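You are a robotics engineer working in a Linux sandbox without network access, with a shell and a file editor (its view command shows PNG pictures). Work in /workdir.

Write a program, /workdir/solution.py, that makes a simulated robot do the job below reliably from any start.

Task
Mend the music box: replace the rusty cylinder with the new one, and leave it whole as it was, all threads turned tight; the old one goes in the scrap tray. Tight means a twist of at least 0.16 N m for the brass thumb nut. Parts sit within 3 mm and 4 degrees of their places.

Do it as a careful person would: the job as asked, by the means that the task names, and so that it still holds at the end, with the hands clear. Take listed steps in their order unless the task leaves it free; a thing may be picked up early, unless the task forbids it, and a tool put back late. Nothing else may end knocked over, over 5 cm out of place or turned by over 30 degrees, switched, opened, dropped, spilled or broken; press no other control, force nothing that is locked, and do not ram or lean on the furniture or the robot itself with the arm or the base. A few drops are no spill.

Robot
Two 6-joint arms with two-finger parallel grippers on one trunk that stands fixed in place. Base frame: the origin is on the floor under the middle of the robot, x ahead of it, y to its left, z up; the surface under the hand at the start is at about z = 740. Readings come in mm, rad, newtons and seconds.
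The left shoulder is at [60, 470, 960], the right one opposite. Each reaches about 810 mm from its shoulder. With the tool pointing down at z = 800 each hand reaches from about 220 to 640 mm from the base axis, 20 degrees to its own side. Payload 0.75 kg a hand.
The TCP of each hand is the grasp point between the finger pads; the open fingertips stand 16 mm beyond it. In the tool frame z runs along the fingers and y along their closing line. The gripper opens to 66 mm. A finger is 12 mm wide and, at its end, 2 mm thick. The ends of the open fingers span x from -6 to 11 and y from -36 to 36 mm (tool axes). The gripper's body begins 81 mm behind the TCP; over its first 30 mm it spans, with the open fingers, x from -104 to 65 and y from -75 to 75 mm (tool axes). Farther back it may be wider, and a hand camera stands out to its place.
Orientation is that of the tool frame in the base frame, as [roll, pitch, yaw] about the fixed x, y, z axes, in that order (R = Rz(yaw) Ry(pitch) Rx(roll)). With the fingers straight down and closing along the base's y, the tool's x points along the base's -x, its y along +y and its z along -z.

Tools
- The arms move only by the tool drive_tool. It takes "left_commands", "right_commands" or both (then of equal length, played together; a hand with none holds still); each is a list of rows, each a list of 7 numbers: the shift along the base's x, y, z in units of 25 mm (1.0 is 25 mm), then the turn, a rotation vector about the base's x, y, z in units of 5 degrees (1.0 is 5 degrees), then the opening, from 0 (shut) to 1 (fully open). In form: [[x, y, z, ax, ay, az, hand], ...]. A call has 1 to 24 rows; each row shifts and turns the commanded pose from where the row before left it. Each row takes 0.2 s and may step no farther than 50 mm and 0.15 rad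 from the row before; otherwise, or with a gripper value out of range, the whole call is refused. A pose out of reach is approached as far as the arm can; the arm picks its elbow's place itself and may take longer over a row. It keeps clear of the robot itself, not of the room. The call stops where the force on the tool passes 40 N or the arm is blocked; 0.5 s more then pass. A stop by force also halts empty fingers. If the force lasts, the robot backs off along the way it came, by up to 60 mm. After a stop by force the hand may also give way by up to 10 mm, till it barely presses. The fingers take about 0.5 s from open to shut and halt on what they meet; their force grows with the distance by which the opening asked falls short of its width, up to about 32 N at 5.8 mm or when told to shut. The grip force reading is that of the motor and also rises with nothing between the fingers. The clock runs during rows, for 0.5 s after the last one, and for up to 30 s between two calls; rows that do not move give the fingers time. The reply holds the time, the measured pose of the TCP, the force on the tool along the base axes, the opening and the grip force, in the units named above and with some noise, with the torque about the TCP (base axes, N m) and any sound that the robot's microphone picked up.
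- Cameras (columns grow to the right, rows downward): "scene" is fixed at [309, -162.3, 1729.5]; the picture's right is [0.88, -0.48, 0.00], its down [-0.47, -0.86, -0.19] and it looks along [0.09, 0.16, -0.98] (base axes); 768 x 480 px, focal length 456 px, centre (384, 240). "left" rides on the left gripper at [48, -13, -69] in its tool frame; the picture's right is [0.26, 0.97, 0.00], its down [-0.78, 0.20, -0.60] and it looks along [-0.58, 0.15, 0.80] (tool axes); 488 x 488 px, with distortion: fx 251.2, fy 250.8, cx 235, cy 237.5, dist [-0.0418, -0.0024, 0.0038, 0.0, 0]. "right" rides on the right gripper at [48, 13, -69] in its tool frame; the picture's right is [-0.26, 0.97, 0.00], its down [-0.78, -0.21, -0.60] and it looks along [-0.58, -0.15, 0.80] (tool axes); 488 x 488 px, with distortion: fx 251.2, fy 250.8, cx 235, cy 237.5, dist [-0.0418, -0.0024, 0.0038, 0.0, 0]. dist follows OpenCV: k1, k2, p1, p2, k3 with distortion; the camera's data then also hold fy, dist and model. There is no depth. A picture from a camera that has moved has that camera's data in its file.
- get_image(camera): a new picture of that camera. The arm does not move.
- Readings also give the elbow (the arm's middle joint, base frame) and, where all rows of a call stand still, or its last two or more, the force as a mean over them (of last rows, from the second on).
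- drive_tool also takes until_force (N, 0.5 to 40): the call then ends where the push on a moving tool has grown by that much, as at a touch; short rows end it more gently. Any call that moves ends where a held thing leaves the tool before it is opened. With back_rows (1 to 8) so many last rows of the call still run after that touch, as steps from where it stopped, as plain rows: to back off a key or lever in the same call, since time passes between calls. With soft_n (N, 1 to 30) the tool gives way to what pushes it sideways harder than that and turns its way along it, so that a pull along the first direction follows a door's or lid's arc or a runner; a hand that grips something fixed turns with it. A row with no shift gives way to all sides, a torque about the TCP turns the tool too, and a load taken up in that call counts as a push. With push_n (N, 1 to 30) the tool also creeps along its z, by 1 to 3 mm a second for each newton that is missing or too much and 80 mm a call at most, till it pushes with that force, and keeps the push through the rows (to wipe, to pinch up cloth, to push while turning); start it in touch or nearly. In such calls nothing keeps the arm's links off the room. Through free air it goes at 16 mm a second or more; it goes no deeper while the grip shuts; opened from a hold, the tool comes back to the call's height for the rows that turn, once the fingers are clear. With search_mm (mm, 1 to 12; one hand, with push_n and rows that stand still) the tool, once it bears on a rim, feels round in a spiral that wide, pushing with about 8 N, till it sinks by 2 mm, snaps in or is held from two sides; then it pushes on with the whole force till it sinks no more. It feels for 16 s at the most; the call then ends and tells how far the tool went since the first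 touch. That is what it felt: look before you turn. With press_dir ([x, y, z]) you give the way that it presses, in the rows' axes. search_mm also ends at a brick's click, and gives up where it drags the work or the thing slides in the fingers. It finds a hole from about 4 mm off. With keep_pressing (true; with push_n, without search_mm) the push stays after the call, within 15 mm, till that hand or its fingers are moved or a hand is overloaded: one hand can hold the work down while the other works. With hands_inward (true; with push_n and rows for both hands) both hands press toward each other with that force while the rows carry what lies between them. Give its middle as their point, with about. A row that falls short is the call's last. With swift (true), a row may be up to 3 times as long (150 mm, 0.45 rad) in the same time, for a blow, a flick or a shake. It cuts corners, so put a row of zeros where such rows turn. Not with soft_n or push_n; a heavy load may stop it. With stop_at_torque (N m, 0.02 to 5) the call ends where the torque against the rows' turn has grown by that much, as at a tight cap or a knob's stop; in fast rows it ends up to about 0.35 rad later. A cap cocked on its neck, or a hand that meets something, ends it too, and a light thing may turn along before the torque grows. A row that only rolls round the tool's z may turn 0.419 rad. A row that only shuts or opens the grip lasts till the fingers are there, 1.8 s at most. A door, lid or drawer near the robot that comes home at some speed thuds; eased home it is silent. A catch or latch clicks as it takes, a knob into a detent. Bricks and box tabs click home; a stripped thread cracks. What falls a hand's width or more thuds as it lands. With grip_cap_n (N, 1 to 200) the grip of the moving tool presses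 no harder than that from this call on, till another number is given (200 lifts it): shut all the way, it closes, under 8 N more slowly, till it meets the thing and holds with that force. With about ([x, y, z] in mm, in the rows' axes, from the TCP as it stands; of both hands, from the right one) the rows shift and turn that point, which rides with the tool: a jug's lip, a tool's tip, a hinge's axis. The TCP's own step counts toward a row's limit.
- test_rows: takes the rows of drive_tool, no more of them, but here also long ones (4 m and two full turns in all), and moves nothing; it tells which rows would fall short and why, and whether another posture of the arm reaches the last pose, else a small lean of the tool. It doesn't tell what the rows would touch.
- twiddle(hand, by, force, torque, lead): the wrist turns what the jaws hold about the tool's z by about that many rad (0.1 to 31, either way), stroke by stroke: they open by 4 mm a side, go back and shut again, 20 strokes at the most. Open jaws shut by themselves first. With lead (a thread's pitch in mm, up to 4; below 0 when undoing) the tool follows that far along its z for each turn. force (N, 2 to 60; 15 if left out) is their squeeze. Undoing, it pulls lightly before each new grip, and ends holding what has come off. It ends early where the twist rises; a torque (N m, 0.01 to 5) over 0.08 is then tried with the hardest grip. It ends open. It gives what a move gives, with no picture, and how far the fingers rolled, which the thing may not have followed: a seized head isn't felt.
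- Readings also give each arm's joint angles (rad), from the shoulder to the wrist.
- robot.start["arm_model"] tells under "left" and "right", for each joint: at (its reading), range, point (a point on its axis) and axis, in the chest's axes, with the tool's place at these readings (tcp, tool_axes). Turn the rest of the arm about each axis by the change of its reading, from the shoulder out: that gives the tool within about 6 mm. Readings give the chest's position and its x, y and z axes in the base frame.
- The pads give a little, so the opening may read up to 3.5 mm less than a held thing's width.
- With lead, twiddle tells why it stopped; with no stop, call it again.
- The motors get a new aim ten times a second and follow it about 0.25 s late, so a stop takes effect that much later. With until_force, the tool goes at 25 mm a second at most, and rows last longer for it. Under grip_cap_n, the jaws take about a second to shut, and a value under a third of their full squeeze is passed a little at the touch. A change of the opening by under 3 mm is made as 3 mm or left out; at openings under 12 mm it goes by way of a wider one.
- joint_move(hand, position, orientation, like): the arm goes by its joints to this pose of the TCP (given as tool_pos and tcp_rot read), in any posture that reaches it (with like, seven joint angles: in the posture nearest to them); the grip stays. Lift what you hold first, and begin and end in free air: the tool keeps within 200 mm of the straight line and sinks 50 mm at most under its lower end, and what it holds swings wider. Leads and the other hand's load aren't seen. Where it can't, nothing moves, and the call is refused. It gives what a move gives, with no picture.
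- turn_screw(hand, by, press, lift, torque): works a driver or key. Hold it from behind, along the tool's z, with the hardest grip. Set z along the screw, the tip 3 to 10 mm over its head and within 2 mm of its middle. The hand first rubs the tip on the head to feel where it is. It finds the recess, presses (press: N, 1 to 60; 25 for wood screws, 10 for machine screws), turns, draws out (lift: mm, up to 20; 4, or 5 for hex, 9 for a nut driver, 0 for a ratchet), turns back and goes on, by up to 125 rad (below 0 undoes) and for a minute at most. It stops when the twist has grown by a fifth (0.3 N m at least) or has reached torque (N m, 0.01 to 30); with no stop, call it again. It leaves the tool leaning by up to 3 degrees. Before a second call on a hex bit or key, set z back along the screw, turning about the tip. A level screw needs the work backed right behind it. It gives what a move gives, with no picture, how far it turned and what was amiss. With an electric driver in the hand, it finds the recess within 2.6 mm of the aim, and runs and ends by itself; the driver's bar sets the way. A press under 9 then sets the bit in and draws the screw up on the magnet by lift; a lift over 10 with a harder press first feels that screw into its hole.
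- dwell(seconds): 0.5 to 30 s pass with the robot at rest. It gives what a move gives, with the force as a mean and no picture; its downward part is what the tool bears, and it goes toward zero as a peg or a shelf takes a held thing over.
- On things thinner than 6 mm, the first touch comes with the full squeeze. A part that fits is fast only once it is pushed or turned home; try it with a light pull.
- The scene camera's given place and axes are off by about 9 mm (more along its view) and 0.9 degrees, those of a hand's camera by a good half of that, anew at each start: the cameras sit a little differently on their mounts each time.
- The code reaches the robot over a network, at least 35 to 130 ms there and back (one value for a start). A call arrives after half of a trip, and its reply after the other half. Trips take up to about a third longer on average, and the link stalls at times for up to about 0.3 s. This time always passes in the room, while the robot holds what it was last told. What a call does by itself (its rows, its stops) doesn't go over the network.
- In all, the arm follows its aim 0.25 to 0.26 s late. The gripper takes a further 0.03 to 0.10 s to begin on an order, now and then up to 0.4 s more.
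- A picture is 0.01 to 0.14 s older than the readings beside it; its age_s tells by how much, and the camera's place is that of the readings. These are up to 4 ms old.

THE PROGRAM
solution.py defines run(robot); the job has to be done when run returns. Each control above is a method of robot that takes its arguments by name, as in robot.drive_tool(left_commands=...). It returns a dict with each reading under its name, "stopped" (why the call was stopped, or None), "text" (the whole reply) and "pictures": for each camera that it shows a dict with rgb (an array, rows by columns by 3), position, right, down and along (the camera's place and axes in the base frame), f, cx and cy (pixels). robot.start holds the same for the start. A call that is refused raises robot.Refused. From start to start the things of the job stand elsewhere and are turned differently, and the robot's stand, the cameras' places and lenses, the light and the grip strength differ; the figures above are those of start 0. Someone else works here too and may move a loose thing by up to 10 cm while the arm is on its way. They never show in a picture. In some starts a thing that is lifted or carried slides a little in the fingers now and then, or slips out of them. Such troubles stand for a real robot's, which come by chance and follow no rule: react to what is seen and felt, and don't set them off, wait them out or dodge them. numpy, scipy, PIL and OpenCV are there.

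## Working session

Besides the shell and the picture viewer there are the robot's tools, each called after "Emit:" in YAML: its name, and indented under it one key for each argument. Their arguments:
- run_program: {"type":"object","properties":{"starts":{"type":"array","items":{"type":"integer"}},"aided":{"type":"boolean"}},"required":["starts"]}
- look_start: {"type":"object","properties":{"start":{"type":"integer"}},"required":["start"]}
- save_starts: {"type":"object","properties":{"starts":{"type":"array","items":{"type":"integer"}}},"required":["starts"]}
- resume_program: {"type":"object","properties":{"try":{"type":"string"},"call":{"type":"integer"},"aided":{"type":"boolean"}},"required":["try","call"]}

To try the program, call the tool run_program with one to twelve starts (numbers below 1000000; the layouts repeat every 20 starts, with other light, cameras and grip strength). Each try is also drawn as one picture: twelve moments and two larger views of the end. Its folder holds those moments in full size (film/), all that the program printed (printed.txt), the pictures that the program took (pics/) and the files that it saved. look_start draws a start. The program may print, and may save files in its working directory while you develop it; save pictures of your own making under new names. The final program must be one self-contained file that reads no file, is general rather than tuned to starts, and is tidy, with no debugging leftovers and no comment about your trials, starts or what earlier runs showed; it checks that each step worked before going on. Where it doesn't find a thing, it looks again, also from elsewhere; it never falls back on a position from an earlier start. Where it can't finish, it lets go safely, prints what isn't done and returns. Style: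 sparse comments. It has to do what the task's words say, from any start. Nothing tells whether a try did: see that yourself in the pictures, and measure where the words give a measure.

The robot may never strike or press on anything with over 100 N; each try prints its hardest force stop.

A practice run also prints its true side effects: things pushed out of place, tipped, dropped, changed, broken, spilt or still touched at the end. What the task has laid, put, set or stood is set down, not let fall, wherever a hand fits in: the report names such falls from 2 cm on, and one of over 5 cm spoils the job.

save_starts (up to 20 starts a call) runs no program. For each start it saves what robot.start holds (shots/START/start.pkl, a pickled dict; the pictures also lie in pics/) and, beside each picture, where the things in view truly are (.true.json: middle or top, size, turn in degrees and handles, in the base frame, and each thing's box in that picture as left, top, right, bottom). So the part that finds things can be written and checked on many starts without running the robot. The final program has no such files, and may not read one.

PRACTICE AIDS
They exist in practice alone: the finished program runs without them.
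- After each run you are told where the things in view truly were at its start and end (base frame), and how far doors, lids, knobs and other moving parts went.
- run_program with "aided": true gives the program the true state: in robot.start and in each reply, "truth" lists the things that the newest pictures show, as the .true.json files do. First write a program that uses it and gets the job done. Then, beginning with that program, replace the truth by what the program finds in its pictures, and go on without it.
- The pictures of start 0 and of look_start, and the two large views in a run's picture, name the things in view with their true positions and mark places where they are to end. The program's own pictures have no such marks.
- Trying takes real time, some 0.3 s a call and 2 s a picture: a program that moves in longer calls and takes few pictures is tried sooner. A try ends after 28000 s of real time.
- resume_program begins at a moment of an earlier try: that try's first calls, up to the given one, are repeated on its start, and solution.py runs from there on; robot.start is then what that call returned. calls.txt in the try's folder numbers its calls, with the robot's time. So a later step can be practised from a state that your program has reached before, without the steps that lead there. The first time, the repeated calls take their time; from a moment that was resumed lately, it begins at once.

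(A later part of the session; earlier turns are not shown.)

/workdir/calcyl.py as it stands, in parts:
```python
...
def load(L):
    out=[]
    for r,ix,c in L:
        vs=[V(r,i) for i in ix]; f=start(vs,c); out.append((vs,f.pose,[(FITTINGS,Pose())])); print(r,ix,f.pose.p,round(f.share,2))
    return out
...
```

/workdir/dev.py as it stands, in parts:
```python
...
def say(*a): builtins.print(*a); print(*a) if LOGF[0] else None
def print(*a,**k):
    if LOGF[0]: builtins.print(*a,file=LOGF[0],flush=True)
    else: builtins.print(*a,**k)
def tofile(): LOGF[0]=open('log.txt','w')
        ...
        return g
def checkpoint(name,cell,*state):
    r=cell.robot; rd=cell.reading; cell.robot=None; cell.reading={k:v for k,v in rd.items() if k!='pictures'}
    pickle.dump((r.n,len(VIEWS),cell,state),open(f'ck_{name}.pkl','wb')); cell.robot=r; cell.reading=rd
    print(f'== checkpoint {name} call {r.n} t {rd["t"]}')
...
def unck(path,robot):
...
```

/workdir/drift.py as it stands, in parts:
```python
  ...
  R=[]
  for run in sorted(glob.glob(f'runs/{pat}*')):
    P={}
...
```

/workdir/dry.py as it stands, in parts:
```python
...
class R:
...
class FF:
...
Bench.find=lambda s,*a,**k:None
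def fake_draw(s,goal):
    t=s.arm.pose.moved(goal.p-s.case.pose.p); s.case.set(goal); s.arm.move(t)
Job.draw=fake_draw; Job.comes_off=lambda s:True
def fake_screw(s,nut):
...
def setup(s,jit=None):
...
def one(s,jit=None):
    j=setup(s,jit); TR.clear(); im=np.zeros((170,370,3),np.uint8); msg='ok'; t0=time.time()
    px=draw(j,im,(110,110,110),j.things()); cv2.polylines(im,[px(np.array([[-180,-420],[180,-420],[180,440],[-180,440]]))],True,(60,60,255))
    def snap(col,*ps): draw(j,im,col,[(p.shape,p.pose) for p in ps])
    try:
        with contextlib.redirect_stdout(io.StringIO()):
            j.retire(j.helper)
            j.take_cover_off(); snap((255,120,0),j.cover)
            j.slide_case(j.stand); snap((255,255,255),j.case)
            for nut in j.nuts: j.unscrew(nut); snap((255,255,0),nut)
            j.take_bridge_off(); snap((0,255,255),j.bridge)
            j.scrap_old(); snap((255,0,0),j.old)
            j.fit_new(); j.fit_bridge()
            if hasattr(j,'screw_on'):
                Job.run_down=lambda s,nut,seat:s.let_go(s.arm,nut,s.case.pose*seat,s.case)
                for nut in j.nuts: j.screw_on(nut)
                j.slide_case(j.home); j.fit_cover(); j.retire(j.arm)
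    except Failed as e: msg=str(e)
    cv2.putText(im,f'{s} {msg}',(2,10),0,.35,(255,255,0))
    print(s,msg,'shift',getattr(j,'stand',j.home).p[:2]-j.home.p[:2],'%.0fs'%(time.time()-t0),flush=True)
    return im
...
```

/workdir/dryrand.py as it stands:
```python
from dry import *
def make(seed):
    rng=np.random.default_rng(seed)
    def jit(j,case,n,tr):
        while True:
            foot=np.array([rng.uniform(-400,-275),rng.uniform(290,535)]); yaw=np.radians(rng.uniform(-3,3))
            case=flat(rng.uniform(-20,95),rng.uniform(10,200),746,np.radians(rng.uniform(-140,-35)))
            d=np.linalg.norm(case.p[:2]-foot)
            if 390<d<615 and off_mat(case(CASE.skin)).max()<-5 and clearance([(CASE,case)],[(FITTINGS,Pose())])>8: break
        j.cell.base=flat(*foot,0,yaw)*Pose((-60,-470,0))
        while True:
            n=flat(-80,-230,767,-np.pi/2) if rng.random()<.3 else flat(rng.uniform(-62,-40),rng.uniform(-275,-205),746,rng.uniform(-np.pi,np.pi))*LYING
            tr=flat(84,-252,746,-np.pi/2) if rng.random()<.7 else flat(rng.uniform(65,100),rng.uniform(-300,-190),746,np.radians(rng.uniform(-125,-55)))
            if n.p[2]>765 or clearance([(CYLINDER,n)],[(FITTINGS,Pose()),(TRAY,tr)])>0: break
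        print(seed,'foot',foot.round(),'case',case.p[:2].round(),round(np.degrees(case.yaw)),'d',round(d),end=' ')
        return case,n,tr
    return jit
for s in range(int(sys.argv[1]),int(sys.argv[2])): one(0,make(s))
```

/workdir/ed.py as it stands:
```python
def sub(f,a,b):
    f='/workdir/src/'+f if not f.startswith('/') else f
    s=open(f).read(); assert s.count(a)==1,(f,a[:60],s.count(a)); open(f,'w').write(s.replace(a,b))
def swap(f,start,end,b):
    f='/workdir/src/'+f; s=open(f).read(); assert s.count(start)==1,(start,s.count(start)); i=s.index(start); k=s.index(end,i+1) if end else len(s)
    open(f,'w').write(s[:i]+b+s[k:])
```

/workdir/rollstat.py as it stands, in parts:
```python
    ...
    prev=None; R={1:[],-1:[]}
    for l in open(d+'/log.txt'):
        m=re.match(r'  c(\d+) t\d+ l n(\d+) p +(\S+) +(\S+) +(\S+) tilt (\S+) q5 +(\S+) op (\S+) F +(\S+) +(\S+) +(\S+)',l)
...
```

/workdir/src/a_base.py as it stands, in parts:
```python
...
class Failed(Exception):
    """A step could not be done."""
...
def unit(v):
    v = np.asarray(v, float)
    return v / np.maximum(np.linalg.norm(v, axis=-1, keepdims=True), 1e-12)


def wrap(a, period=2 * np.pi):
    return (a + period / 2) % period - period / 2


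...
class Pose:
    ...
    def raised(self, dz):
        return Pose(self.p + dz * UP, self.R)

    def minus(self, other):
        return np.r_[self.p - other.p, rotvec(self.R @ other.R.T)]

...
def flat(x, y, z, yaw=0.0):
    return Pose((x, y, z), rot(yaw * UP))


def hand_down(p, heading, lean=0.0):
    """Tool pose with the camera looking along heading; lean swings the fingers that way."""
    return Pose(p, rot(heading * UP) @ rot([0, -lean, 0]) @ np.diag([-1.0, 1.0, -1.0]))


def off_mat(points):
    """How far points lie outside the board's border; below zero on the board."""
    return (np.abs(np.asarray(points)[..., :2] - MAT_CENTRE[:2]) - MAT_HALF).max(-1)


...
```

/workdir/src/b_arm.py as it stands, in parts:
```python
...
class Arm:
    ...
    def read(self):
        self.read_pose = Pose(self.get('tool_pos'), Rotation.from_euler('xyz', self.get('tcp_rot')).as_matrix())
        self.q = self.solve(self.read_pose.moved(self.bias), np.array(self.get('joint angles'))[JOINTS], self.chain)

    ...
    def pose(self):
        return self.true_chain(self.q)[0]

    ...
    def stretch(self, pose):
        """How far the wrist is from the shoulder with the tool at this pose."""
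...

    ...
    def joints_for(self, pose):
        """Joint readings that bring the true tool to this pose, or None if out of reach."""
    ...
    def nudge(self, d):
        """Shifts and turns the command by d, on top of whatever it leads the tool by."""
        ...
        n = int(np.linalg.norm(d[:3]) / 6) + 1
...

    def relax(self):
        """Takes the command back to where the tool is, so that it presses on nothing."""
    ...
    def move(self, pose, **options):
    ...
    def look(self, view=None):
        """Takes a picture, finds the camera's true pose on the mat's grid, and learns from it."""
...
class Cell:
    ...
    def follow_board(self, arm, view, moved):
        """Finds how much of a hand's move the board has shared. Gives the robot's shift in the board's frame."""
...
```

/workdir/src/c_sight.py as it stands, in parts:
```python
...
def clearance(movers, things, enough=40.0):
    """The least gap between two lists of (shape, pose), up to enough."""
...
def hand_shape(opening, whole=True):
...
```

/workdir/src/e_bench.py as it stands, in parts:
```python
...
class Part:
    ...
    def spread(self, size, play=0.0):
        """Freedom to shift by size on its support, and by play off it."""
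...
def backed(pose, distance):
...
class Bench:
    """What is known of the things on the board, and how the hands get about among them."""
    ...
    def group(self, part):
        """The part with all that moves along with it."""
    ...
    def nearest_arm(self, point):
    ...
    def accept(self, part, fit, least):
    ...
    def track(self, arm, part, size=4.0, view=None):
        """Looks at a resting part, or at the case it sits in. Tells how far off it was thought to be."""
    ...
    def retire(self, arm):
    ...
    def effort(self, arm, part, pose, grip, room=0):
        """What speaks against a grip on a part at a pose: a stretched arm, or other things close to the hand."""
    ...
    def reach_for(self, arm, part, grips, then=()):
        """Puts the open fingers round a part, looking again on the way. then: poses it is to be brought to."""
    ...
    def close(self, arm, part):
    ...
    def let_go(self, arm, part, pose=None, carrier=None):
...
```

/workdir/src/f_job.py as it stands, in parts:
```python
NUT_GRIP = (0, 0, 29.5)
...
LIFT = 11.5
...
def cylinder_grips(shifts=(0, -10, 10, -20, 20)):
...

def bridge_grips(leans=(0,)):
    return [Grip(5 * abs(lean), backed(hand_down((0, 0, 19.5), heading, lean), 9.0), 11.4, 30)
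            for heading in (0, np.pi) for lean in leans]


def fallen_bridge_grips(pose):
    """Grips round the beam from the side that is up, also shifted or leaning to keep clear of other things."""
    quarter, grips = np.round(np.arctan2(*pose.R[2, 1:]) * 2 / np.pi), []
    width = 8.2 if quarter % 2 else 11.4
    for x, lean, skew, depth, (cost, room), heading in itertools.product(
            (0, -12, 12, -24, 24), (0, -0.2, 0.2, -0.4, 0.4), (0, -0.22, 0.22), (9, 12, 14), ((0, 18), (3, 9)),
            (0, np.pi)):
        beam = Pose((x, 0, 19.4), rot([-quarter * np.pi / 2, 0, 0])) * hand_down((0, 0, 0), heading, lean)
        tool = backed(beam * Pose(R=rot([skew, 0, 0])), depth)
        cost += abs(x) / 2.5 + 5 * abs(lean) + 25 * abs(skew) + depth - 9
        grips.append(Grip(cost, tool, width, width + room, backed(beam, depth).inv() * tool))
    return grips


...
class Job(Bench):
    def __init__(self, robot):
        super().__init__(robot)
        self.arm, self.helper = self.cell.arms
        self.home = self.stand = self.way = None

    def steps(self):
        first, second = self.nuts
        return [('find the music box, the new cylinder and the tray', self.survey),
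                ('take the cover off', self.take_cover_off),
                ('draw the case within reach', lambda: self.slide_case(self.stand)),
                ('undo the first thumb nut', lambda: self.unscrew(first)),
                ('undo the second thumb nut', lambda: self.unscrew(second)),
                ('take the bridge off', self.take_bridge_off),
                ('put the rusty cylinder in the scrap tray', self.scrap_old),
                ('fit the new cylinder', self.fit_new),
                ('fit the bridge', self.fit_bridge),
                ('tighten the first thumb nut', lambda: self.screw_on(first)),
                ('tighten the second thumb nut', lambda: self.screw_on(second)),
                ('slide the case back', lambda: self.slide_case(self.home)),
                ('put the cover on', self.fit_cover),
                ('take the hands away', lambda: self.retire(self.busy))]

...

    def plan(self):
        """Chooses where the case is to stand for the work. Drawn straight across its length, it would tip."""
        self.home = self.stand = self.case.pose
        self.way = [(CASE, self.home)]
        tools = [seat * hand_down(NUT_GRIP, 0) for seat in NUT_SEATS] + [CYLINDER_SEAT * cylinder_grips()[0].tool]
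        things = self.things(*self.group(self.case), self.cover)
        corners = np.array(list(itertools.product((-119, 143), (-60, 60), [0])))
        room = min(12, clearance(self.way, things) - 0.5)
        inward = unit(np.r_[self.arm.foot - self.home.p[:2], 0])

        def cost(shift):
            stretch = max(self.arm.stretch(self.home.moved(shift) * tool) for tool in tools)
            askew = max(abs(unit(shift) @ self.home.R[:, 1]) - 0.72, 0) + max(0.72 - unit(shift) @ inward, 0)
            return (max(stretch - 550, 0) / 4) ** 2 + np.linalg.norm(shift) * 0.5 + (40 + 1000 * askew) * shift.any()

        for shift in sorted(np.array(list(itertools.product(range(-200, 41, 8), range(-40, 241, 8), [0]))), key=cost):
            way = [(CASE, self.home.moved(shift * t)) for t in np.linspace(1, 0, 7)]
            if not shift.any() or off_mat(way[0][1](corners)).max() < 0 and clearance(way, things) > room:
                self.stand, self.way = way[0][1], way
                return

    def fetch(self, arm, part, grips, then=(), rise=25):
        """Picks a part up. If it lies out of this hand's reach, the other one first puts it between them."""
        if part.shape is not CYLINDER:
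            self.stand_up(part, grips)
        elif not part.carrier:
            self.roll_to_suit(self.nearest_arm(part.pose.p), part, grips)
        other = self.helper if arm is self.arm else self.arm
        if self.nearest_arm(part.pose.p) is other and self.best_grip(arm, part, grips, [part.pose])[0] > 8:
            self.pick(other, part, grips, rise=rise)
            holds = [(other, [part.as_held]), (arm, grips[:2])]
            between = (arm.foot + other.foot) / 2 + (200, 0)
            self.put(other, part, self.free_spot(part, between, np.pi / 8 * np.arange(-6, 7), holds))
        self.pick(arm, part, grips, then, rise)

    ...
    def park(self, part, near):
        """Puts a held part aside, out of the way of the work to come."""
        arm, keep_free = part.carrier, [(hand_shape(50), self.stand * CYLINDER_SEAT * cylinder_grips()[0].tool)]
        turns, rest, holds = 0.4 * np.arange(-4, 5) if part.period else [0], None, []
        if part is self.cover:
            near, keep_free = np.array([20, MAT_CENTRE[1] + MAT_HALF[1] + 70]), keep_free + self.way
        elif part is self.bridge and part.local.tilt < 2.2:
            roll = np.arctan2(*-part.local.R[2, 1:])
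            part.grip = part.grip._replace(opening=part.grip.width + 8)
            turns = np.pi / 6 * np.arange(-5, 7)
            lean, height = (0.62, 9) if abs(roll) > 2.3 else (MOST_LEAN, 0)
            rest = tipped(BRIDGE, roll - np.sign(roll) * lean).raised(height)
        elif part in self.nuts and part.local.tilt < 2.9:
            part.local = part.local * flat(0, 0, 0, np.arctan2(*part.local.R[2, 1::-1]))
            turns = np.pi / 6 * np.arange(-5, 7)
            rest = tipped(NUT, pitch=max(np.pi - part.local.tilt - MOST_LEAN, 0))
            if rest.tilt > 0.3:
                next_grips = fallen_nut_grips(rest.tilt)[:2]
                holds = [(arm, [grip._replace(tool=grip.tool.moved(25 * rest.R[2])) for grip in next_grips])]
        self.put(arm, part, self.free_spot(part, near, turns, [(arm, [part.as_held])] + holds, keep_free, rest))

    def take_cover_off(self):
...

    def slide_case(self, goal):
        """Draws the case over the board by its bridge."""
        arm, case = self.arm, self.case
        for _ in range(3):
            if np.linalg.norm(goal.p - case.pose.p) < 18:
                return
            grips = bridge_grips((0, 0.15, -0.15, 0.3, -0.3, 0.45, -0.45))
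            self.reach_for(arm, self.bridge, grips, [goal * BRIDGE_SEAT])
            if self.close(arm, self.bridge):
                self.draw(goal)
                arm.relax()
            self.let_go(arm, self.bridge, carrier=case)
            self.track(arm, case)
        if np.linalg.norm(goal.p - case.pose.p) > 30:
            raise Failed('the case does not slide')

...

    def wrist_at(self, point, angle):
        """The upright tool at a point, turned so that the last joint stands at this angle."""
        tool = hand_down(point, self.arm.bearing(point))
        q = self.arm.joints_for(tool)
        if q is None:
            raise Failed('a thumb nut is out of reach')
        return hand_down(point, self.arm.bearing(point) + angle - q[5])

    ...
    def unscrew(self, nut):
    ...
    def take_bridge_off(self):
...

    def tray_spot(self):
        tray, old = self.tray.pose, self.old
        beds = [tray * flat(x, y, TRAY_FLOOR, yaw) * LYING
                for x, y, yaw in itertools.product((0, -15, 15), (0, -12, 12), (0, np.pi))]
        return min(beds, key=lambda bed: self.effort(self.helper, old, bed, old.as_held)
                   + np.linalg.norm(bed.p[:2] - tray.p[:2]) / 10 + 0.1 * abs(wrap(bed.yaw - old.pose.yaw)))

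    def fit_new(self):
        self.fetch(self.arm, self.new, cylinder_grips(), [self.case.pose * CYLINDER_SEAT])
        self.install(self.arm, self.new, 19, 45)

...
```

```bash
cd /workdir; cat > t47.py <<'E'
import sys; sys.argv=['x','0','0']
from dryrand import *
j=setup(0,make(38)); j.retire(j.helper); j.take_cover_off(); j.slide_case(j.stand)
for nut in j.nuts: j.unscrew(nut)
j.take_bridge_off(); print()
for g in cylinder_grips([0]):
    t=j.old.pose*g.tool; q=j.arm.joints_for(t)
    print(j.arm.stretch(t),j.arm.stretch(t.raised(50)),q,j.effort(j.arm,j.old,j.old.pose,g),j.effort(j.helper,j.old,j.old.pose,g))
print(j.arm.limits.T, j.nearest_arm(j.old.pose.p).name)
E
python3 t47.py; sed -n 82,96p src/b_arm.py
```

```text
38 foot [-296.  412.] case [36. 36.] -132 d 501  > travel r [ -60.8 -389.9 1000. ]
 > pick l cover 
 > reach_for l cover  
 > travel l [ 35.7  35.7 936. ]
 > travel r [ -60.8 -389.9 1000. ]
 > lift l 
 > put l cover [ 22. 524. 740.]
 > travel l [ 22. 524. 856.]
 > let_go l cover
 > reach_for l thumb nut 
 > travel l [ 99.8  88.3 912.5]
 > lift l 
 > put l thumb nut [ 94. 224. 746.]
 > travel l [ 94. 224. 794.]
 > let_go l thumb nut
 > reach_for l thumb nut 
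 > travel l [-10.6 -33.1 912.5]
 > lift l 
 > put l thumb nut [-50. 116. 746.]
 > travel l [-50. 116. 794.]
 > let_go l thumb nut
 > pick l bridge   
 > reach_for l bridge  
 > travel l [ 44.6  27.6 906.5]
 > lift l 
 > put l bridge [ 22. 236. 746.]
 > travel l [ 22.  236.  799.5]
 > let_go l bridge

625.771398186146 630.3863304595263 None inf inf
625.771398186146 630.3863304595263 None inf inf
625.771398186146 630.3863304595263 None inf inf
625.771398186146 630.3863304595263 None inf inf
[[-3.05 -1.82  0.03 -3.05 -1.83 -3.05]
 [ 3.05  1.22  3.11  3.05  2.2   3.05]] left
    def aim(self):
        """The commanded joints. Each trails its command by its droop and its slack."""
        return self.q + DROOP + self.slack

    @property
    def foot(self):
        return self.cell.base(self.points[1] + self.errors[6:9])[:2]

    def stretch(self, pose):
        """How far the wrist is from the shoulder with the tool at this pose."""
        return np.linalg.norm(pose((0, 0, -200)) - self.cell.base(self.points[1] + self.errors[6:9]))

    def bearing(self, point):
        return np.arctan2(*(point[:2] - self.foot)[::-1])
```

```bash
cd /workdir; python3 - <<'E'
from ed import *
sub('f_job.py',"""            return (max(stretch - 550, 0) / 4) ** 2 + np.linalg.norm(shift) * 0.5 + (40 + 1000 * askew) * shift.any()
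""","""            strain = (max(stretch - 550, 0) / 4) ** 2 + 8 * max(stretch - 582, 0) ** 2
            return strain + np.linalg.norm(shift) * 0.5 + (40 + 1000 * askew) * shift.any()
""")
E
export OMP_NUM_THREADS=1 OPENBLAS_NUM_THREADS=1; python3 dryrand.py 38 39; (timeout 540 python3 dryrand.py 52 78 > /tmp/d1 2>&1 &) ; timeout 540 python3 dryrand.py 78 104 > /tmp/d2 2>&1; sleep 5; cat /tmp/d1 /tmp/d2 | grep -v " ok " ; cat /tmp/d1 /tmp/d2 | grep -c " ok "
```

```text
38 foot [-296.  412.] case [36. 36.] -132 d 501 0 the left hand does not get round the rusty cylinder shift [16. 40.] 17s
58 foot [-354.  324.] case [ 30. 186.] -51 d 408 0 the right hand cannot reach its work shift [0. 0.] 14s
59 foot [-327.  492.] case [23. 45.] -123 d 568 0 the left hand does not get round the rusty cylinder shift [32. 96.] 15s
60 foot [-359.  297.] case [ 94. 174.] -82 d 470 0 the right hand cannot reach its work shift [-32.  24.] 16s
63 foot [-330.  533.] case [38. 48.] -122 d 609 0 the left hand does not get round the bridge shift [  8. 240.] 6s
87 foot [-329.  482.] case [35. 91.] -120 d 534 0 the left hand cannot reach [ 78. 194. 846.] shift [ 16. 120.] 15s
97 foot [-396.  302.] case [ 59. 189.] -122 d 469 0 the right hand cannot reach its work shift [-32.  -8.] 14s
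46
```

```bash
cd /workdir; cat > xtrack.py <<'E'
from dev import *
import sys,re
for pat in sys.argv[1:]:
  for run in sorted(glob.glob(f'runs/{pat}*')):
    if not os.path.exists(run+'/ck_back.pkl'): continue
    j=pickle.load(open(run+'/ck_back.pkl','rb'))[2]; txt=open(run+'/log.txt').read(); out=[]
    s=(j.stand.p-j.home.p)[:2]
    if not s.any(): continue
    u=unit(s); inw=unit(j.arm.foot-j.home.p[:2])
    for a,b in (('open','slid'),('on1','back')):
        seg=txt[txt.index('checkpoint '+a):txt.index('checkpoint '+b)]
        P=np.array([[float(x) for x in m] for m in re.findall(r'l n\d+ p +(\S+) +(\S+) +\S+ tilt \S+ q5 +\S+ op (1[012]\.\d)',seg)])[:,:2]
        e=np.cross(np.r_[u,0],np.c_[P-P[0 if a=='open' else -1],np.zeros(len(P))])[:,2]; out.append('%s %5.1f..%4.1f jump %.0f'%(b,e.min(),e.max(),np.linalg.norm(np.diff(P,axis=0),axis=1).max()))
    print(run[5:],s,'from inward %3.0f'%np.degrees(np.arcsin(inw[0]*u[1]-inw[1]*u[0])),'from axis %.0f'%np.degrees(np.arccos(abs(u@j.home.R[:2,0]))),*out)
E
python3 xtrack.py 056 063 041
```

```text
056_start420 [-24.  96.] from inward -29 from axis 24 slid  -0.0.. 5.6 jump 10 back -11.2..16.9 jump 13
056_start421 [-16.  80.] from inward -31 from axis 4 slid  -0.0..10.1 jump 9 back  -0.2..20.5 jump 9
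056_start422 [-80.  72.] from inward   6 from axis 44 slid  -0.2.. 1.9 jump 10 back  -0.3.. 3.4 jump 9
056_start423 [-24.  40.] from inward -13 from axis 6 slid  -0.0.. 2.6 jump 10 back  -0.0.. 7.0 jump 8
056_start426 [-48.  32.] from inward   6 from axis 10 slid  -2.6.. 0.0 jump 9 back  -1.3.. 0.2 jump 9
056_start428 [-64.  64.] from inward   3 from axis 4 slid  -0.6.. 1.1 jump 10 back  -1.4.. 0.1 jump 8
056_start429 [-64. 144.] from inward -18 from axis 41 slid  -1.1.. 3.9 jump 10 back  -3.0..11.7 jump 12
056_start431 [-40.  96.] from inward -21 from axis 39 slid  -0.0.. 6.9 jump 9 back  -0.0..22.7 jump 9
063_start1011 [-40.  88.] from inward -20 from axis 41 slid  -0.0.. 7.1 jump 11 back  -0.2..12.9 jump 9
063_start1021 [-16.  80.] from inward -32 from axis 4 slid  -0.0.. 8.6 jump 9 back  -0.1..19.6 jump 8
063_start1027 [-24.  80.] from inward -33 from axis 44 slid  -0.0.. 8.9 jump 8 back  -0.2..22.2 jump 9
063_start1034 [-24.  32.] from inward  -7 from axis 16 slid  -0.2.. 1.1 jump 9 back  -0.0.. 6.4 jump 8
063_start1062 [-80.  72.] from inward   6 from axis 44 slid  -1.6.. 0.3 jump 10 back  -1.1.. 2.3 jump 9
063_start1097 [  0. 104.] from inward -38 from axis 6 slid  -0.1.. 9.3 jump 9 back   0.0..15.7 jump 9
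063_start1099 [-56.  64.] from inward -12 from axis 46 slid  -0.0.. 3.9 jump 9 back  -0.0..12.2 jump 9
063_start427 [-24.  80.] from inward -33 from axis 44 slid  -0.3.. 7.9 jump 10 back  -0.5..22.5 jump 9
041_start406 [-48.  32.] from inward   6 from axis 10 slid  -1.7.. 0.1 jump 9 back  -0.7.. 0.6 jump 8
041_start407 [-24.  80.] from inward -33 from axis 44 slid  -0.0.. 9.9 jump 10 back  -0.8..26.5 jump 10
041_start408 [-64.  64.] from inward   3 from axis 4 slid  -1.1.. 0.1 jump 9 back  -0.0.. 1.7 jump 9
041_start409 [-64. 144.] from inward -18 from axis 41 slid  -1.5.. 5.0 jump 10 back  -0.3.. 5.8 jump 10
041_start414 [-24.  32.] from inward  -7 from axis 16 slid  -0.0.. 1.5 jump 10 back  -0.0.. 5.0 jump 9
041_start415 [-40.  40.] from inward  -2 from axis 8 slid  -0.4.. 0.6 jump 10 back  -0.3.. 4.0 jump 9
```

```bash
cd /workdir; cp -r src src_bak063; python3 - <<'E'
from ed import *
swap('f_job.py',"    def plan(self):","    def fetch(self",'''    def plan(self):
        """Chooses a course that brings the case within reach. Drawn straight across its length, it would tip."""
        home, things = self.case.pose, self.things(*self.group(self.case), self.cover)
        tools = [seat * hand_down(NUT_GRIP, 0) for seat in NUT_SEATS] + [CYLINDER_SEAT * cylinder_grips()[0].tool]
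        room = min(12, clearance([(CASE, home)], things) - 0.5)
        inward = unit(np.r_[self.arm.foot - home.p[:2], 0])

        def strain(shift):
            stretch = max(self.arm.stretch(home.moved(shift) * tool) for tool in tools)
            return (max(stretch - 550, 0) / 4) ** 2 + 8 * max(stretch - 582, 0) ** 2

        def toil(legs):
            askew = np.maximum(np.abs(unit(legs) @ home.R[:, 1]) - 0.72, 0) + np.maximum(0.72 - unit(legs) @ inward, 0)
            return np.linalg.norm(legs, axis=-1) * 0.5 + (40 + 1000 * askew) * legs.any(-1)

        def passing(a, b):
            return [home.moved(shift) for shift in np.linspace(b, a, int(np.linalg.norm(b - a) / 12) + 2)]

        def clear(a, b):
            return all(off_mat(pose(CASE.skin)).max() < 0 and clearance([(CASE, pose)], things, 20) > room
                       for pose in passing(a, b))

        ends = np.array(list(itertools.product(range(-200, 57, 8), range(-40, 265, 8), [0])))
        corners = [0 * UP] + [corner for corner in np.array(list(itertools.product(
            range(0, 49, 12), range(48, 145, 24), [0]))) if unit(corner) @ inward > 0.4 and clear(0 * UP, corner)]
        costs = np.array([toil(corner) + toil(ends - corner) for corner in corners]) + [strain(end) for end in ends]
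        for i, j in zip(*np.unravel_index(np.argsort(costs, axis=None), costs.shape)):
            corner, end = corners[i], ends[j]
            if np.all(corner == end) or clear(corner, end):
                self.course = [home, home.moved(corner), home.moved(end)]
                self.way = [(CASE, pose) for pose in (passing(corner, end) + passing(0 * UP, corner))[::2] + [home]]
                return

''')
sub('f_job.py',"        self.home = self.stand = self.way = None\n","        self.course, self.way = [], []\n")
sub('f_job.py',"self.slide_case(self.stand)","self.slide_case(self.course)")
sub('f_job.py',"self.slide_case(self.home)","self.slide_case(self.course[::-1])")
sub('f_job.py',"""        arm, keep_free = part.carrier, [(hand_shape(50), self.stand * CYLINDER_SEAT * cylinder_grips()[0].tool)]
""","""        arm, keep_free = part.carrier, [(hand_shape(50), self.course[-1] * CYLINDER_SEAT * cylinder_grips()[0].tool)]
""")
swap('f_job.py',"    def slide_case(self","    def wrist_at(",'''    def slide_case(self, course):
        """Draws the case over the board by its bridge, along what is left of a course."""
        arm, case, goal = self.arm, self.case, course[-1]
        for _ in range(3):
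            left = np.linalg.norm(goal.p - case.pose.p)
            stops = [stop for stop in course[1:] if np.linalg.norm(goal.p - stop.p) < left - 18]
            if not stops:
                return
            grips = bridge_grips((0, 0.15, -0.15, 0.3, -0.3, 0.45, -0.45), (0, 0.07, -0.07, 0.14, -0.14))
            self.reach_for(arm, self.bridge, grips, [stop * BRIDGE_SEAT for stop in stops])
            if self.close(arm, self.bridge):
                level, width = arm.pose.p[2], arm.opening
                for stop in stops:
                    if not self.draw(stop, level, width):
                        break
                arm.relax()
            self.let_go(arm, self.bridge, carrier=case)
            self.track(arm, case)
        if np.linalg.norm(goal.p - case.pose.p) > 30:
            raise Failed('the case does not slide')

    def draw(self, goal, level, width):
        """The hand bears half the weight, so that the board stays put, and leads sideways, where the arm is soft."""
        arm, case, board = self.arm, self.case, Pose()
        way = unit(goal.p - case.pose.p)
        for _ in range(90):
            before, left = arm.pose, goal.p - case.pose.p
            out = unit(np.r_[before.p[:2] - arm.foot, 0])
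            axes = np.array([out, np.cross(UP, out), UP]).T
            if left @ out * np.sign(way @ out) < 1.0:
                return True
            off = left - left @ way * way
            aim, pull = unit(off + min(left @ way + 8, 35) * way) @ axes, -arm.force @ axes
            lead = (6.5 * aim + np.clip(0.15 * off @ axes, -2, 2) + LIFT * UP - pull) * (0, 2.2, 0.2)
            lead[2] = min(lead[2], level + 3.5 - before.p[2])
            step = aim * min(np.linalg.norm(left), 8) * (abs(lead[1]) < 7 and lead[2] < 1.2)
            turn = np.clip(0.3 * wrap(goal.yaw - case.pose.yaw), -0.012, 0.012) * step.any()
            stopped = arm.nudge(np.r_[axes @ (step + lead), 0, 0, turn * (abs(arm.get('torque')[2]) < 0.2)])
            moved = (arm.pose.p - before.p) * (1, 1, 0)
            if stopped or abs(arm.opening - width) > 1.3 or np.linalg.norm(board.p) > 14:
                break
            if np.linalg.norm(moved) > 1:
                view = arm.snap()
                shift = self.cell.follow_board(arm, view, moved)
                board = shift * board
                if off_mat(self.cover.pose.p) > 0:
                    self.cover.set(shift * self.cover.pose)
                case.set(shift * case.pose.moved(moved))
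                if not self.accept(case, self.fit(case, [arm.look(view)], case.pose, case.spread(4)), 0.3):
                    break
        return False

''')
swap('f_job.py',"def bridge_grips(","def fallen_bridge_grips",'''def bridge_grips(leans=(0,), skews=(0,)):
    return [Grip(5 * abs(lean) + 60 * abs(skew),
                 backed(hand_down((0, 0, 19.5), heading, lean) * Pose(R=rot([skew, 0, 0])), 9.0), 11.4, 30)
            for heading, lean, skew in itertools.product((0, np.pi), leans, skews)]


''')
swap('f_job.py',"    def tray_spot(self):","    def fit_new(self)",'''    def tray_spot(self):
        tray, old = self.tray.pose, self.old
        beds = [tray * flat(x, y, TRAY_FLOOR, yaw) * LYING * Pose(R=rot([roll, 0, 0]))
                for x, y, yaw, roll in itertools.product((0, -15, 15), (0, -12, 12), (0, np.pi), (0, -0.3, 0.3))]
        return min(beds, key=lambda bed: self.effort(self.helper, old, bed, old.as_held) + 15 * bed.tilt
                   + np.linalg.norm(bed.p[:2] - tray.p[:2]) / 10 + 0.1 * abs(wrap(bed.yaw - old.pose.yaw)))

''')
s=open('dry.py').read()
s=s.replace("def fake_draw(s,goal):","def fake_draw(s,goal,*a):").replace("s.case.set(goal); s.arm.move(t)\n","s.case.set(goal); s.arm.move(t); return True\n").replace("j.slide_case(j.stand)","j.slide_case(j.course)").replace("j.slide_case(j.home)","j.slide_case(j.course[::-1])")
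s=s.replace("getattr(j,'stand',j.home).p[:2]-j.home.p[:2]","*[c.p[:2]-j.home.p[:2] for c in j.course[1:]]").replace("j.retire(j.helper)","j.retire(j.helper); j.busy=None")
open('dry.py','w').write(s)
E
sed -i 's/^for s in range(int(sys.argv\[1\]),int(sys.argv\[2\]))/for s in eval(sys.argv[1])/' dryrand.py
export OMP_NUM_THREADS=1 OPENBLAS_NUM_THREADS=1; (python3 dry.py > /tmp/d1 2>&1 &); python3 dryrand.py "(38,58,59,60,63,87,97)"; sleep 280; cat /tmp/d1
```

```text
38 foot [-296.  412.] case [36. 36.] -132 d 501 0 the left hand does not get round the rusty cylinder shift [0. 0.] [16. 48.] 15s
58 foot [-354.  324.] case [ 30. 186.] -51 d 408 0 ok shift [0. 0.] [0. 0.] 17s
59 foot [-327.  492.] case [23. 45.] -123 d 568 0 ok shift [24. 72.] [  0. 192.] 23s
60 foot [-359.  297.] case [ 94. 174.] -82 d 470 0 ok shift [0. 0.] [-32.  24.] 19s
63 foot [-330.  533.] case [38. 48.] -122 d 609 0 ok shift [ 12. 120.] [-16. 232.] 20s
87 foot [-329.  482.] case [35. 91.] -120 d 534 0 ok shift [0. 0.] [ 32. 168.] 24s
97 foot [-396.  302.] case [ 59. 189.] -122 d 469 0 ok shift [0. 0.] [-32.  -8.] 18s
0 ok shift [0. 0.] [-24.  96.] 20s
1 ok shift [0. 0.] [-16.  72.] 20s
2 ok shift [0. 0.] [-80.  72.] 19s
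3 ok shift [0. 0.] [-32.  40.] 18s
4 ok shift [0. 0.] [0. 0.] 19s
5 ok shift [0. 0.] [0. 0.] 20s
6 ok shift [0. 0.] [-40.  40.] 16s
7 ok shift [0. 0.] [-24.  80.] 17s
8 ok shift [0. 0.] [-64.  72.] 18s
9 ok shift [0. 0.] [-64. 160.] 19s
10 ok shift [0. 0.] [0. 0.] 18s
11 ok shift [0. 0.] [-32.  96.] 19s
12 ok shift [0. 0.] [0. 0.] 21s
13 ok shift [0. 0.] [0. 0.] 18s
14 ok shift [0. 0.] [-24.  32.] 20s
15 ok shift [0. 0.] [-40.  32.] 19s
16 ok shift [0. 0.] [-72. 160.] 21s
17 ok shift [0. 0.] [  0. 112.] 20s
18 ok shift [0. 0.] [-16. 160.] 17s
19 ok shift [0. 0.] [-56.  72.] 17s
```

```bash
cd /workdir; cat > t47.py <<'E'
import sys; sys.argv=['x','()']
from dryrand import *
with contextlib.redirect_stdout(io.StringIO()):
  j=setup(0,make(38)); j.retire(j.helper); j.busy=None; t=time.time(); j.plan(); t=time.time()-t; j.take_cover_off(); j.slide_case(j.course)
  for nut in j.nuts: j.unscrew(nut)
  j.take_bridge_off()
print(t)
for g in cylinder_grips([0])[:2]:
    t=j.old.pose*g.tool; q=j.arm.joints_for(t)
    print(j.arm.stretch(t),j.arm.stretch(t.raised(50)),q,j.effort(j.arm,j.old,j.old.pose,g),j.effort(j.helper,j.old,j.old.pose,g))
E
python3 t47.py
```

```text
3.685570478439331
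602.8232830638538 607.6125356230451 None inf inf
602.8232830638538 607.6125356230451 None inf inf
```

```bash
cd /workdir; cat > t47.py <<'E'
import sys; sys.argv=['x','()']
from dryrand import *
j=setup(0,make(38)); home=j.case.pose; things=j.things(*j.group(j.case),j.cover); inward=unit(np.r_[j.arm.foot-home.p[:2],0]); print()
for x in range(0,73,12): print(x,[ '%.0f/%.2f'%(min(clearance([(CASE,home.moved(np.array([x,y,0])*t))],things,20) for t in np.linspace(0,1,10)),unit([x,y,0])@inward) for y in range(48,145,24)])
E
python3 t47.py
```

```text
38 foot [-296.  412.] case [36. 36.] -132 d 501 
0 ['1/0.75', '-2/0.75', '-1/0.75', '-1/0.75', '1/0.75']
12 ['10/0.57', '5/0.63', '3/0.66', '2/0.68', '3/0.69']
24 ['6/0.38', '6/0.50', '6/0.57', '6/0.61', '6/0.63']
36 ['-3/0.20', '-3/0.38', '-3/0.47', '-3/0.53', '-3/0.57']
48 ['-11/0.06', '-11/0.26', '-11/0.38', '-11/0.45', '-11/0.50']
60 ['-19/-0.05', '-19/0.15', '-19/0.29', '-19/0.38', '-19/0.44']
72 ['-26/-0.13', '-26/0.06', '-26/0.20', '-26/0.30', '-26/0.38']
```

```bash
cd /workdir; cat sol_res.py; grep -h "checkpoint open" runs/063_start427/log.txt runs/063_start1011/log.txt runs/056_start429/log.txt
cat > solution.py <<'E'
import sys; sys.path.insert(0,'/workdir')
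from dev import *
def run(robot):
    tofile(); j=unck('063_start427/ck_open.pkl',robot); home=j.case.pose
    for corner,end in (((0,0),(-24,80)),((30,72),(6,150))):
        j.course=[home,home.moved(np.r_[corner,0.]),home.moved(np.r_[end,0.])]
        for c in (j.course,j.course[::-1]):
            T=[]; _a=Bench.accept
            def acc(s,part,fit,least):
                r=_a(s,part,fit,least); d=s.case.pose.minus(home); T.append('%.0f,%.0f'%tuple(d[:2])); return r
            Bench.accept=acc; j.slide_case(c); Bench.accept=_a
            say(' '.join(T),'yaw %.1f'%np.degrees(j.case.pose.minus(home)[5]),j.cell.base.p)
E
```

```text
import sys; sys.path.insert(0,'/workdir')
from dev import *
def run(robot):
    tofile()
    L=[l.split() for l in open('/workdir/res.txt') if l.strip()]
    def dt(l): return abs(pickle.load(open(glob.glob(f'/workdir/runs/{l[0]}*/ck_mishap{l[1]}.pkl')[0],'rb'))[2].cell.reading['t']-robot.start['t'])
    r,n,after,until=min(L,key=dt); say('resume',r,n)
    j=unck(f'{r}*/ck_mishap{n}.pkl',robot)
    play(j,after,until)
== checkpoint open call 70 t 106.5
== checkpoint open call 75 t 112.5
== checkpoint open call 74 t 115.2
```

Emit:
resume_program:
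  try: "063_start427"
  call: 70
  aided: true

```text
start 427: the program ran to its end; ended at 300 s after 247 calls; force stops 0; side effects: none; picture: runs/064_start427/film.png
truly, at the start (base frame, mm): walnut music box case middle [425.0, 127.0, 788.0], turned -119.0 degrees; new cylinder middle [349.0, -260.0, 760.0], turned 134.0 degrees; steel bridge middle [440.0, 130.0, 830.0], turned -119.0 degrees; glazed cover middle [430.0, 136.0, 832.0], turned -119.0 degrees; brass thumb nut middle [480.0, 202.0, 836.0], turned -119.0 degrees; brass thumb nut middle [401.0, 58.0, 836.0], turned -119.0 degrees; rusty cylinder middle [440.0, 130.0, 815.0], turned -119.0 degrees; scrap tray top [491.0, -281.0, 750.0], turned -91.0 degrees; blue craft board middle [411.0, -17.0, 755.0], turned -91.0 degrees; scrap tray middle [491.0, -281.0, 759.0], turned -91.0 degrees; music box leaflet middle [740.0, 18.0, 873.0], turned -91.0 degrees
truly, at the end (base frame, mm): walnut music box case middle [424.0, 126.0, 788.0], turned -119.0 degrees; new cylinder middle [349.0, -260.0, 761.0], turned 134.0 degrees; steel bridge middle [440.0, 129.0, 830.0], turned -119.0 degrees; glazed cover middle [442.0, 507.0, 787.0], turned 173.0 degrees; brass thumb nut middle [479.0, 201.0, 836.0], turned -119.0 degrees; brass thumb nut middle [400.0, 57.0, 836.0], turned -119.0 degrees; rusty cylinder middle [440.0, 129.0, 815.0], turned -119.0 degrees; scrap tray top [491.0, -281.0, 750.0], turned -91.0 degrees; blue craft board middle [411.0, -17.0, 755.0], turned -91.0 degrees; music box leaflet middle [740.0, 18.0, 873.0], turned -91.0 degrees; scrap tray middle [491.0, -281.0, 759.0], turned -91.0 degrees
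-0,-0 -0,-0 -1,1 -6,8 -9,16 -12,21 -16,29 -18,35 -19,42 -22,50 -23,57 -25,67 -26,73 -27,77 -27,77 yaw -0.1 [-419.72   25.27    0.  ]
-27,77 -27,77 -23,70 -20,62 -18,53 -16,45 -13,39 -10,32 -8,26 -5,18 -3,11 -1,3 1,0 0,0 yaw -0.5 [-419.72   25.27    0.  ]
1,0 1,1 -1,5 -1,6 -1,8 -2,11 -1,16 1,23 5,30 7,33 15,49 16,50 16,51 16,52 14,60 11,68 10,74 9,80 8,86 7,91 6,98 5,107 5,113 4,117 4,125 3,133 3,143 4,143 yaw 0.7 [-419.91   25.44    0.  ]
3,143 3,143 6,135 7,132 9,128 12,122 15,113 18,106 22,98 23,90 25,88 28,78 30,68 26,54 19,43 16,39 11,30 6,21 4,13 3,7 -1,-2 -1,-2 yaw 0.1 [-420.8    24.95    0.  ]
```

```bash
cd /workdir; python3 - <<'E'
from ed import *
sub('f_job.py',"if left @ out * np.sign(way @ out) < 1.0:","if left @ out * np.sign(way @ out) < min(1.0, 4 - np.linalg.norm(left) / 2):")
s=open('solution.py').read()
s=s.replace("    for corner,end in (((0,0),(-24,80)),((30,72),(6,150))):\n","""    import dev; bg=dev.bridge_grips
    for corner,end in (((30,72),(6,150)),((0,0),(-24,80))):
        if end[0]<0: dev.bridge_grips=lambda l,s: bg(l,(0.14,-0.14))
""")
open('solution.py','w').write(s)
E
```

```text
(no output)
```

Emit:
resume_program:
  try: "063_start427"
  call: 70
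  aided: true

```text
start 427: the program ran to its end; ended at 359 s after 314 calls; force stops 0; side effects: none; picture: runs/065_start427/film.png
truly, at the start (base frame, mm): walnut music box case middle [425.0, 127.0, 788.0], turned -119.0 degrees; new cylinder middle [349.0, -260.0, 760.0], turned 134.0 degrees; steel bridge middle [440.0, 130.0, 830.0], turned -119.0 degrees; glazed cover middle [430.0, 136.0, 832.0], turned -119.0 degrees; brass thumb nut middle [480.0, 202.0, 836.0], turned -119.0 degrees; brass thumb nut middle [401.0, 58.0, 836.0], turned -119.0 degrees; rusty cylinder middle [440.0, 130.0, 815.0], turned -119.0 degrees; scrap tray top [491.0, -281.0, 750.0], turned -91.0 degrees; blue craft board middle [411.0, -17.0, 755.0], turned -91.0 degrees; scrap tray middle [491.0, -281.0, 759.0], turned -91.0 degrees; music box leaflet middle [740.0, 18.0, 873.0], turned -91.0 degrees
truly, at the end (base frame, mm): walnut music box case middle [427.0, 126.0, 788.0], turned -119.0 degrees; new cylinder middle [349.0, -260.0, 761.0], turned 134.0 degrees; steel bridge middle [443.0, 130.0, 830.0], turned -119.0 degrees; glazed cover middle [442.0, 507.0, 787.0], turned 173.0 degrees; brass thumb nut middle [483.0, 201.0, 836.0], turned -119.0 degrees; brass thumb nut middle [404.0, 58.0, 836.0], turned -119.0 degrees; rusty cylinder middle [443.0, 129.0, 815.0], turned -119.0 degrees; scrap tray top [491.0, -280.0, 750.0], turned -91.0 degrees; blue craft board middle [411.0, -17.0, 755.0], turned -91.0 degrees; scrap tray middle [491.0, -280.0, 759.0], turned -91.0 degrees; music box leaflet middle [740.0, 18.0, 873.0], turned -91.0 degrees
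-0,-0 -0,-0 -2,3 -3,5 -3,10 -3,10 -3,12 -3,16 -2,19 0,25 10,38 10,38 10,38 10,39 17,51 17,51 16,53 24,69 23,71 20,76 17,81 14,87 12,92 11,99 10,104 8,112 7,115 5,122 4,128 3,133 2,140 1,143 1,143 yaw 0.4 [-419.63   25.44    0.  ]
1,143 1,143 5,134 7,127 11,122 14,112 16,107 21,99 23,90 25,82 27,75 28,74 30,70 29,64 28,59 21,47 13,32 11,27 5,15 1,7 0,5 -2,-3 -2,-3 yaw -0.1 [-419.63   25.67    0.  ]
-1,-3 -1,-3 -7,0 -9,12 -13,16 -15,26 -16,30 -19,40 -22,43 -19,40 -19,40 -19,40 -22,42 -19,41 -19,41 -19,41 -24,44 -26,57 -27,60 -28,71 -29,76 -29,77 yaw 0.8 [-419.     25.99    0.  ]
-29,77 -29,78 -26,73 -23,67 -20,61 -17,54 -15,47 -12,35 -10,29 -7,24 -4,17 -1,11 1,5 2,-1 1,-0 3,-1 yaw -0.1 [-419.     25.99    0.  ]
```

```bash
cd /workdir && ls && wc -l src/*.py && cat build.py && cat sol_full.py
```

```text
__pycache__
an1.py
an2.py
an3.py
an4.py
an5.py
an6.py
an7.py
an8.py
an9.py
build.py
cal.pkl
cal2.pkl
calcyl.py
caststats.pkl
chaos.py
dev.py
digest.py
drift.py
droptest.py
dry.py
dryrand.py
ed.py
ex.py
final_040.py
flow.py
geo.py
grid.py
inhand.py
kin.py
lay.py
meas.py
mont.py
nut205.pkl
pics
res.txt
rollstat.py
runs
shots
show.py
sol_chaos.py
sol_full.py
sol_res.py
solution.py
src
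src_bak020
src_bak028
src_bak031
src_bak039
src_bak041
src_bak050
src_bak063
start0
t1.py
t2.py
t20.py
t21.py
t22.py
t23.py
t24.py
t25.py
t26.py
t27.py
t28.py
t3.py
t30.py
t31.py
t32.py
t33.py
t34.py
t35.py
t36.py
t37.py
t38.py
t39.py
t4.py
t40.py
t41.py
t42.py
t43.py
t44.py
t45.py
t46.py
t47.py
t5.py
t6.py
t7.py
t8.py
t9.py
t_mask.py
tr.py
v
xtrack.py
   269 src/a_base.py
   393 src/b_arm.py
   269 src/c_sight.py
    92 src/d_parts.py
   519 src/e_bench.py
   460 src/f_job.py
  2002 total
import glob
parts=[open(f).read().strip('\n') for f in sorted(glob.glob('/workdir/src/*.py'))]
head='"""Mends the music box: swaps its rusty cylinder for the new one and puts the old one in the scrap tray."""\n'
open('/workdir/solution.py','w').write(head+'\n\n\n'.join(parts)+'\n')
import sys; sys.path.insert(0,'/workdir')
from dev import *
def run(robot):
    tofile(); play(Job(Counter(robot)))
```

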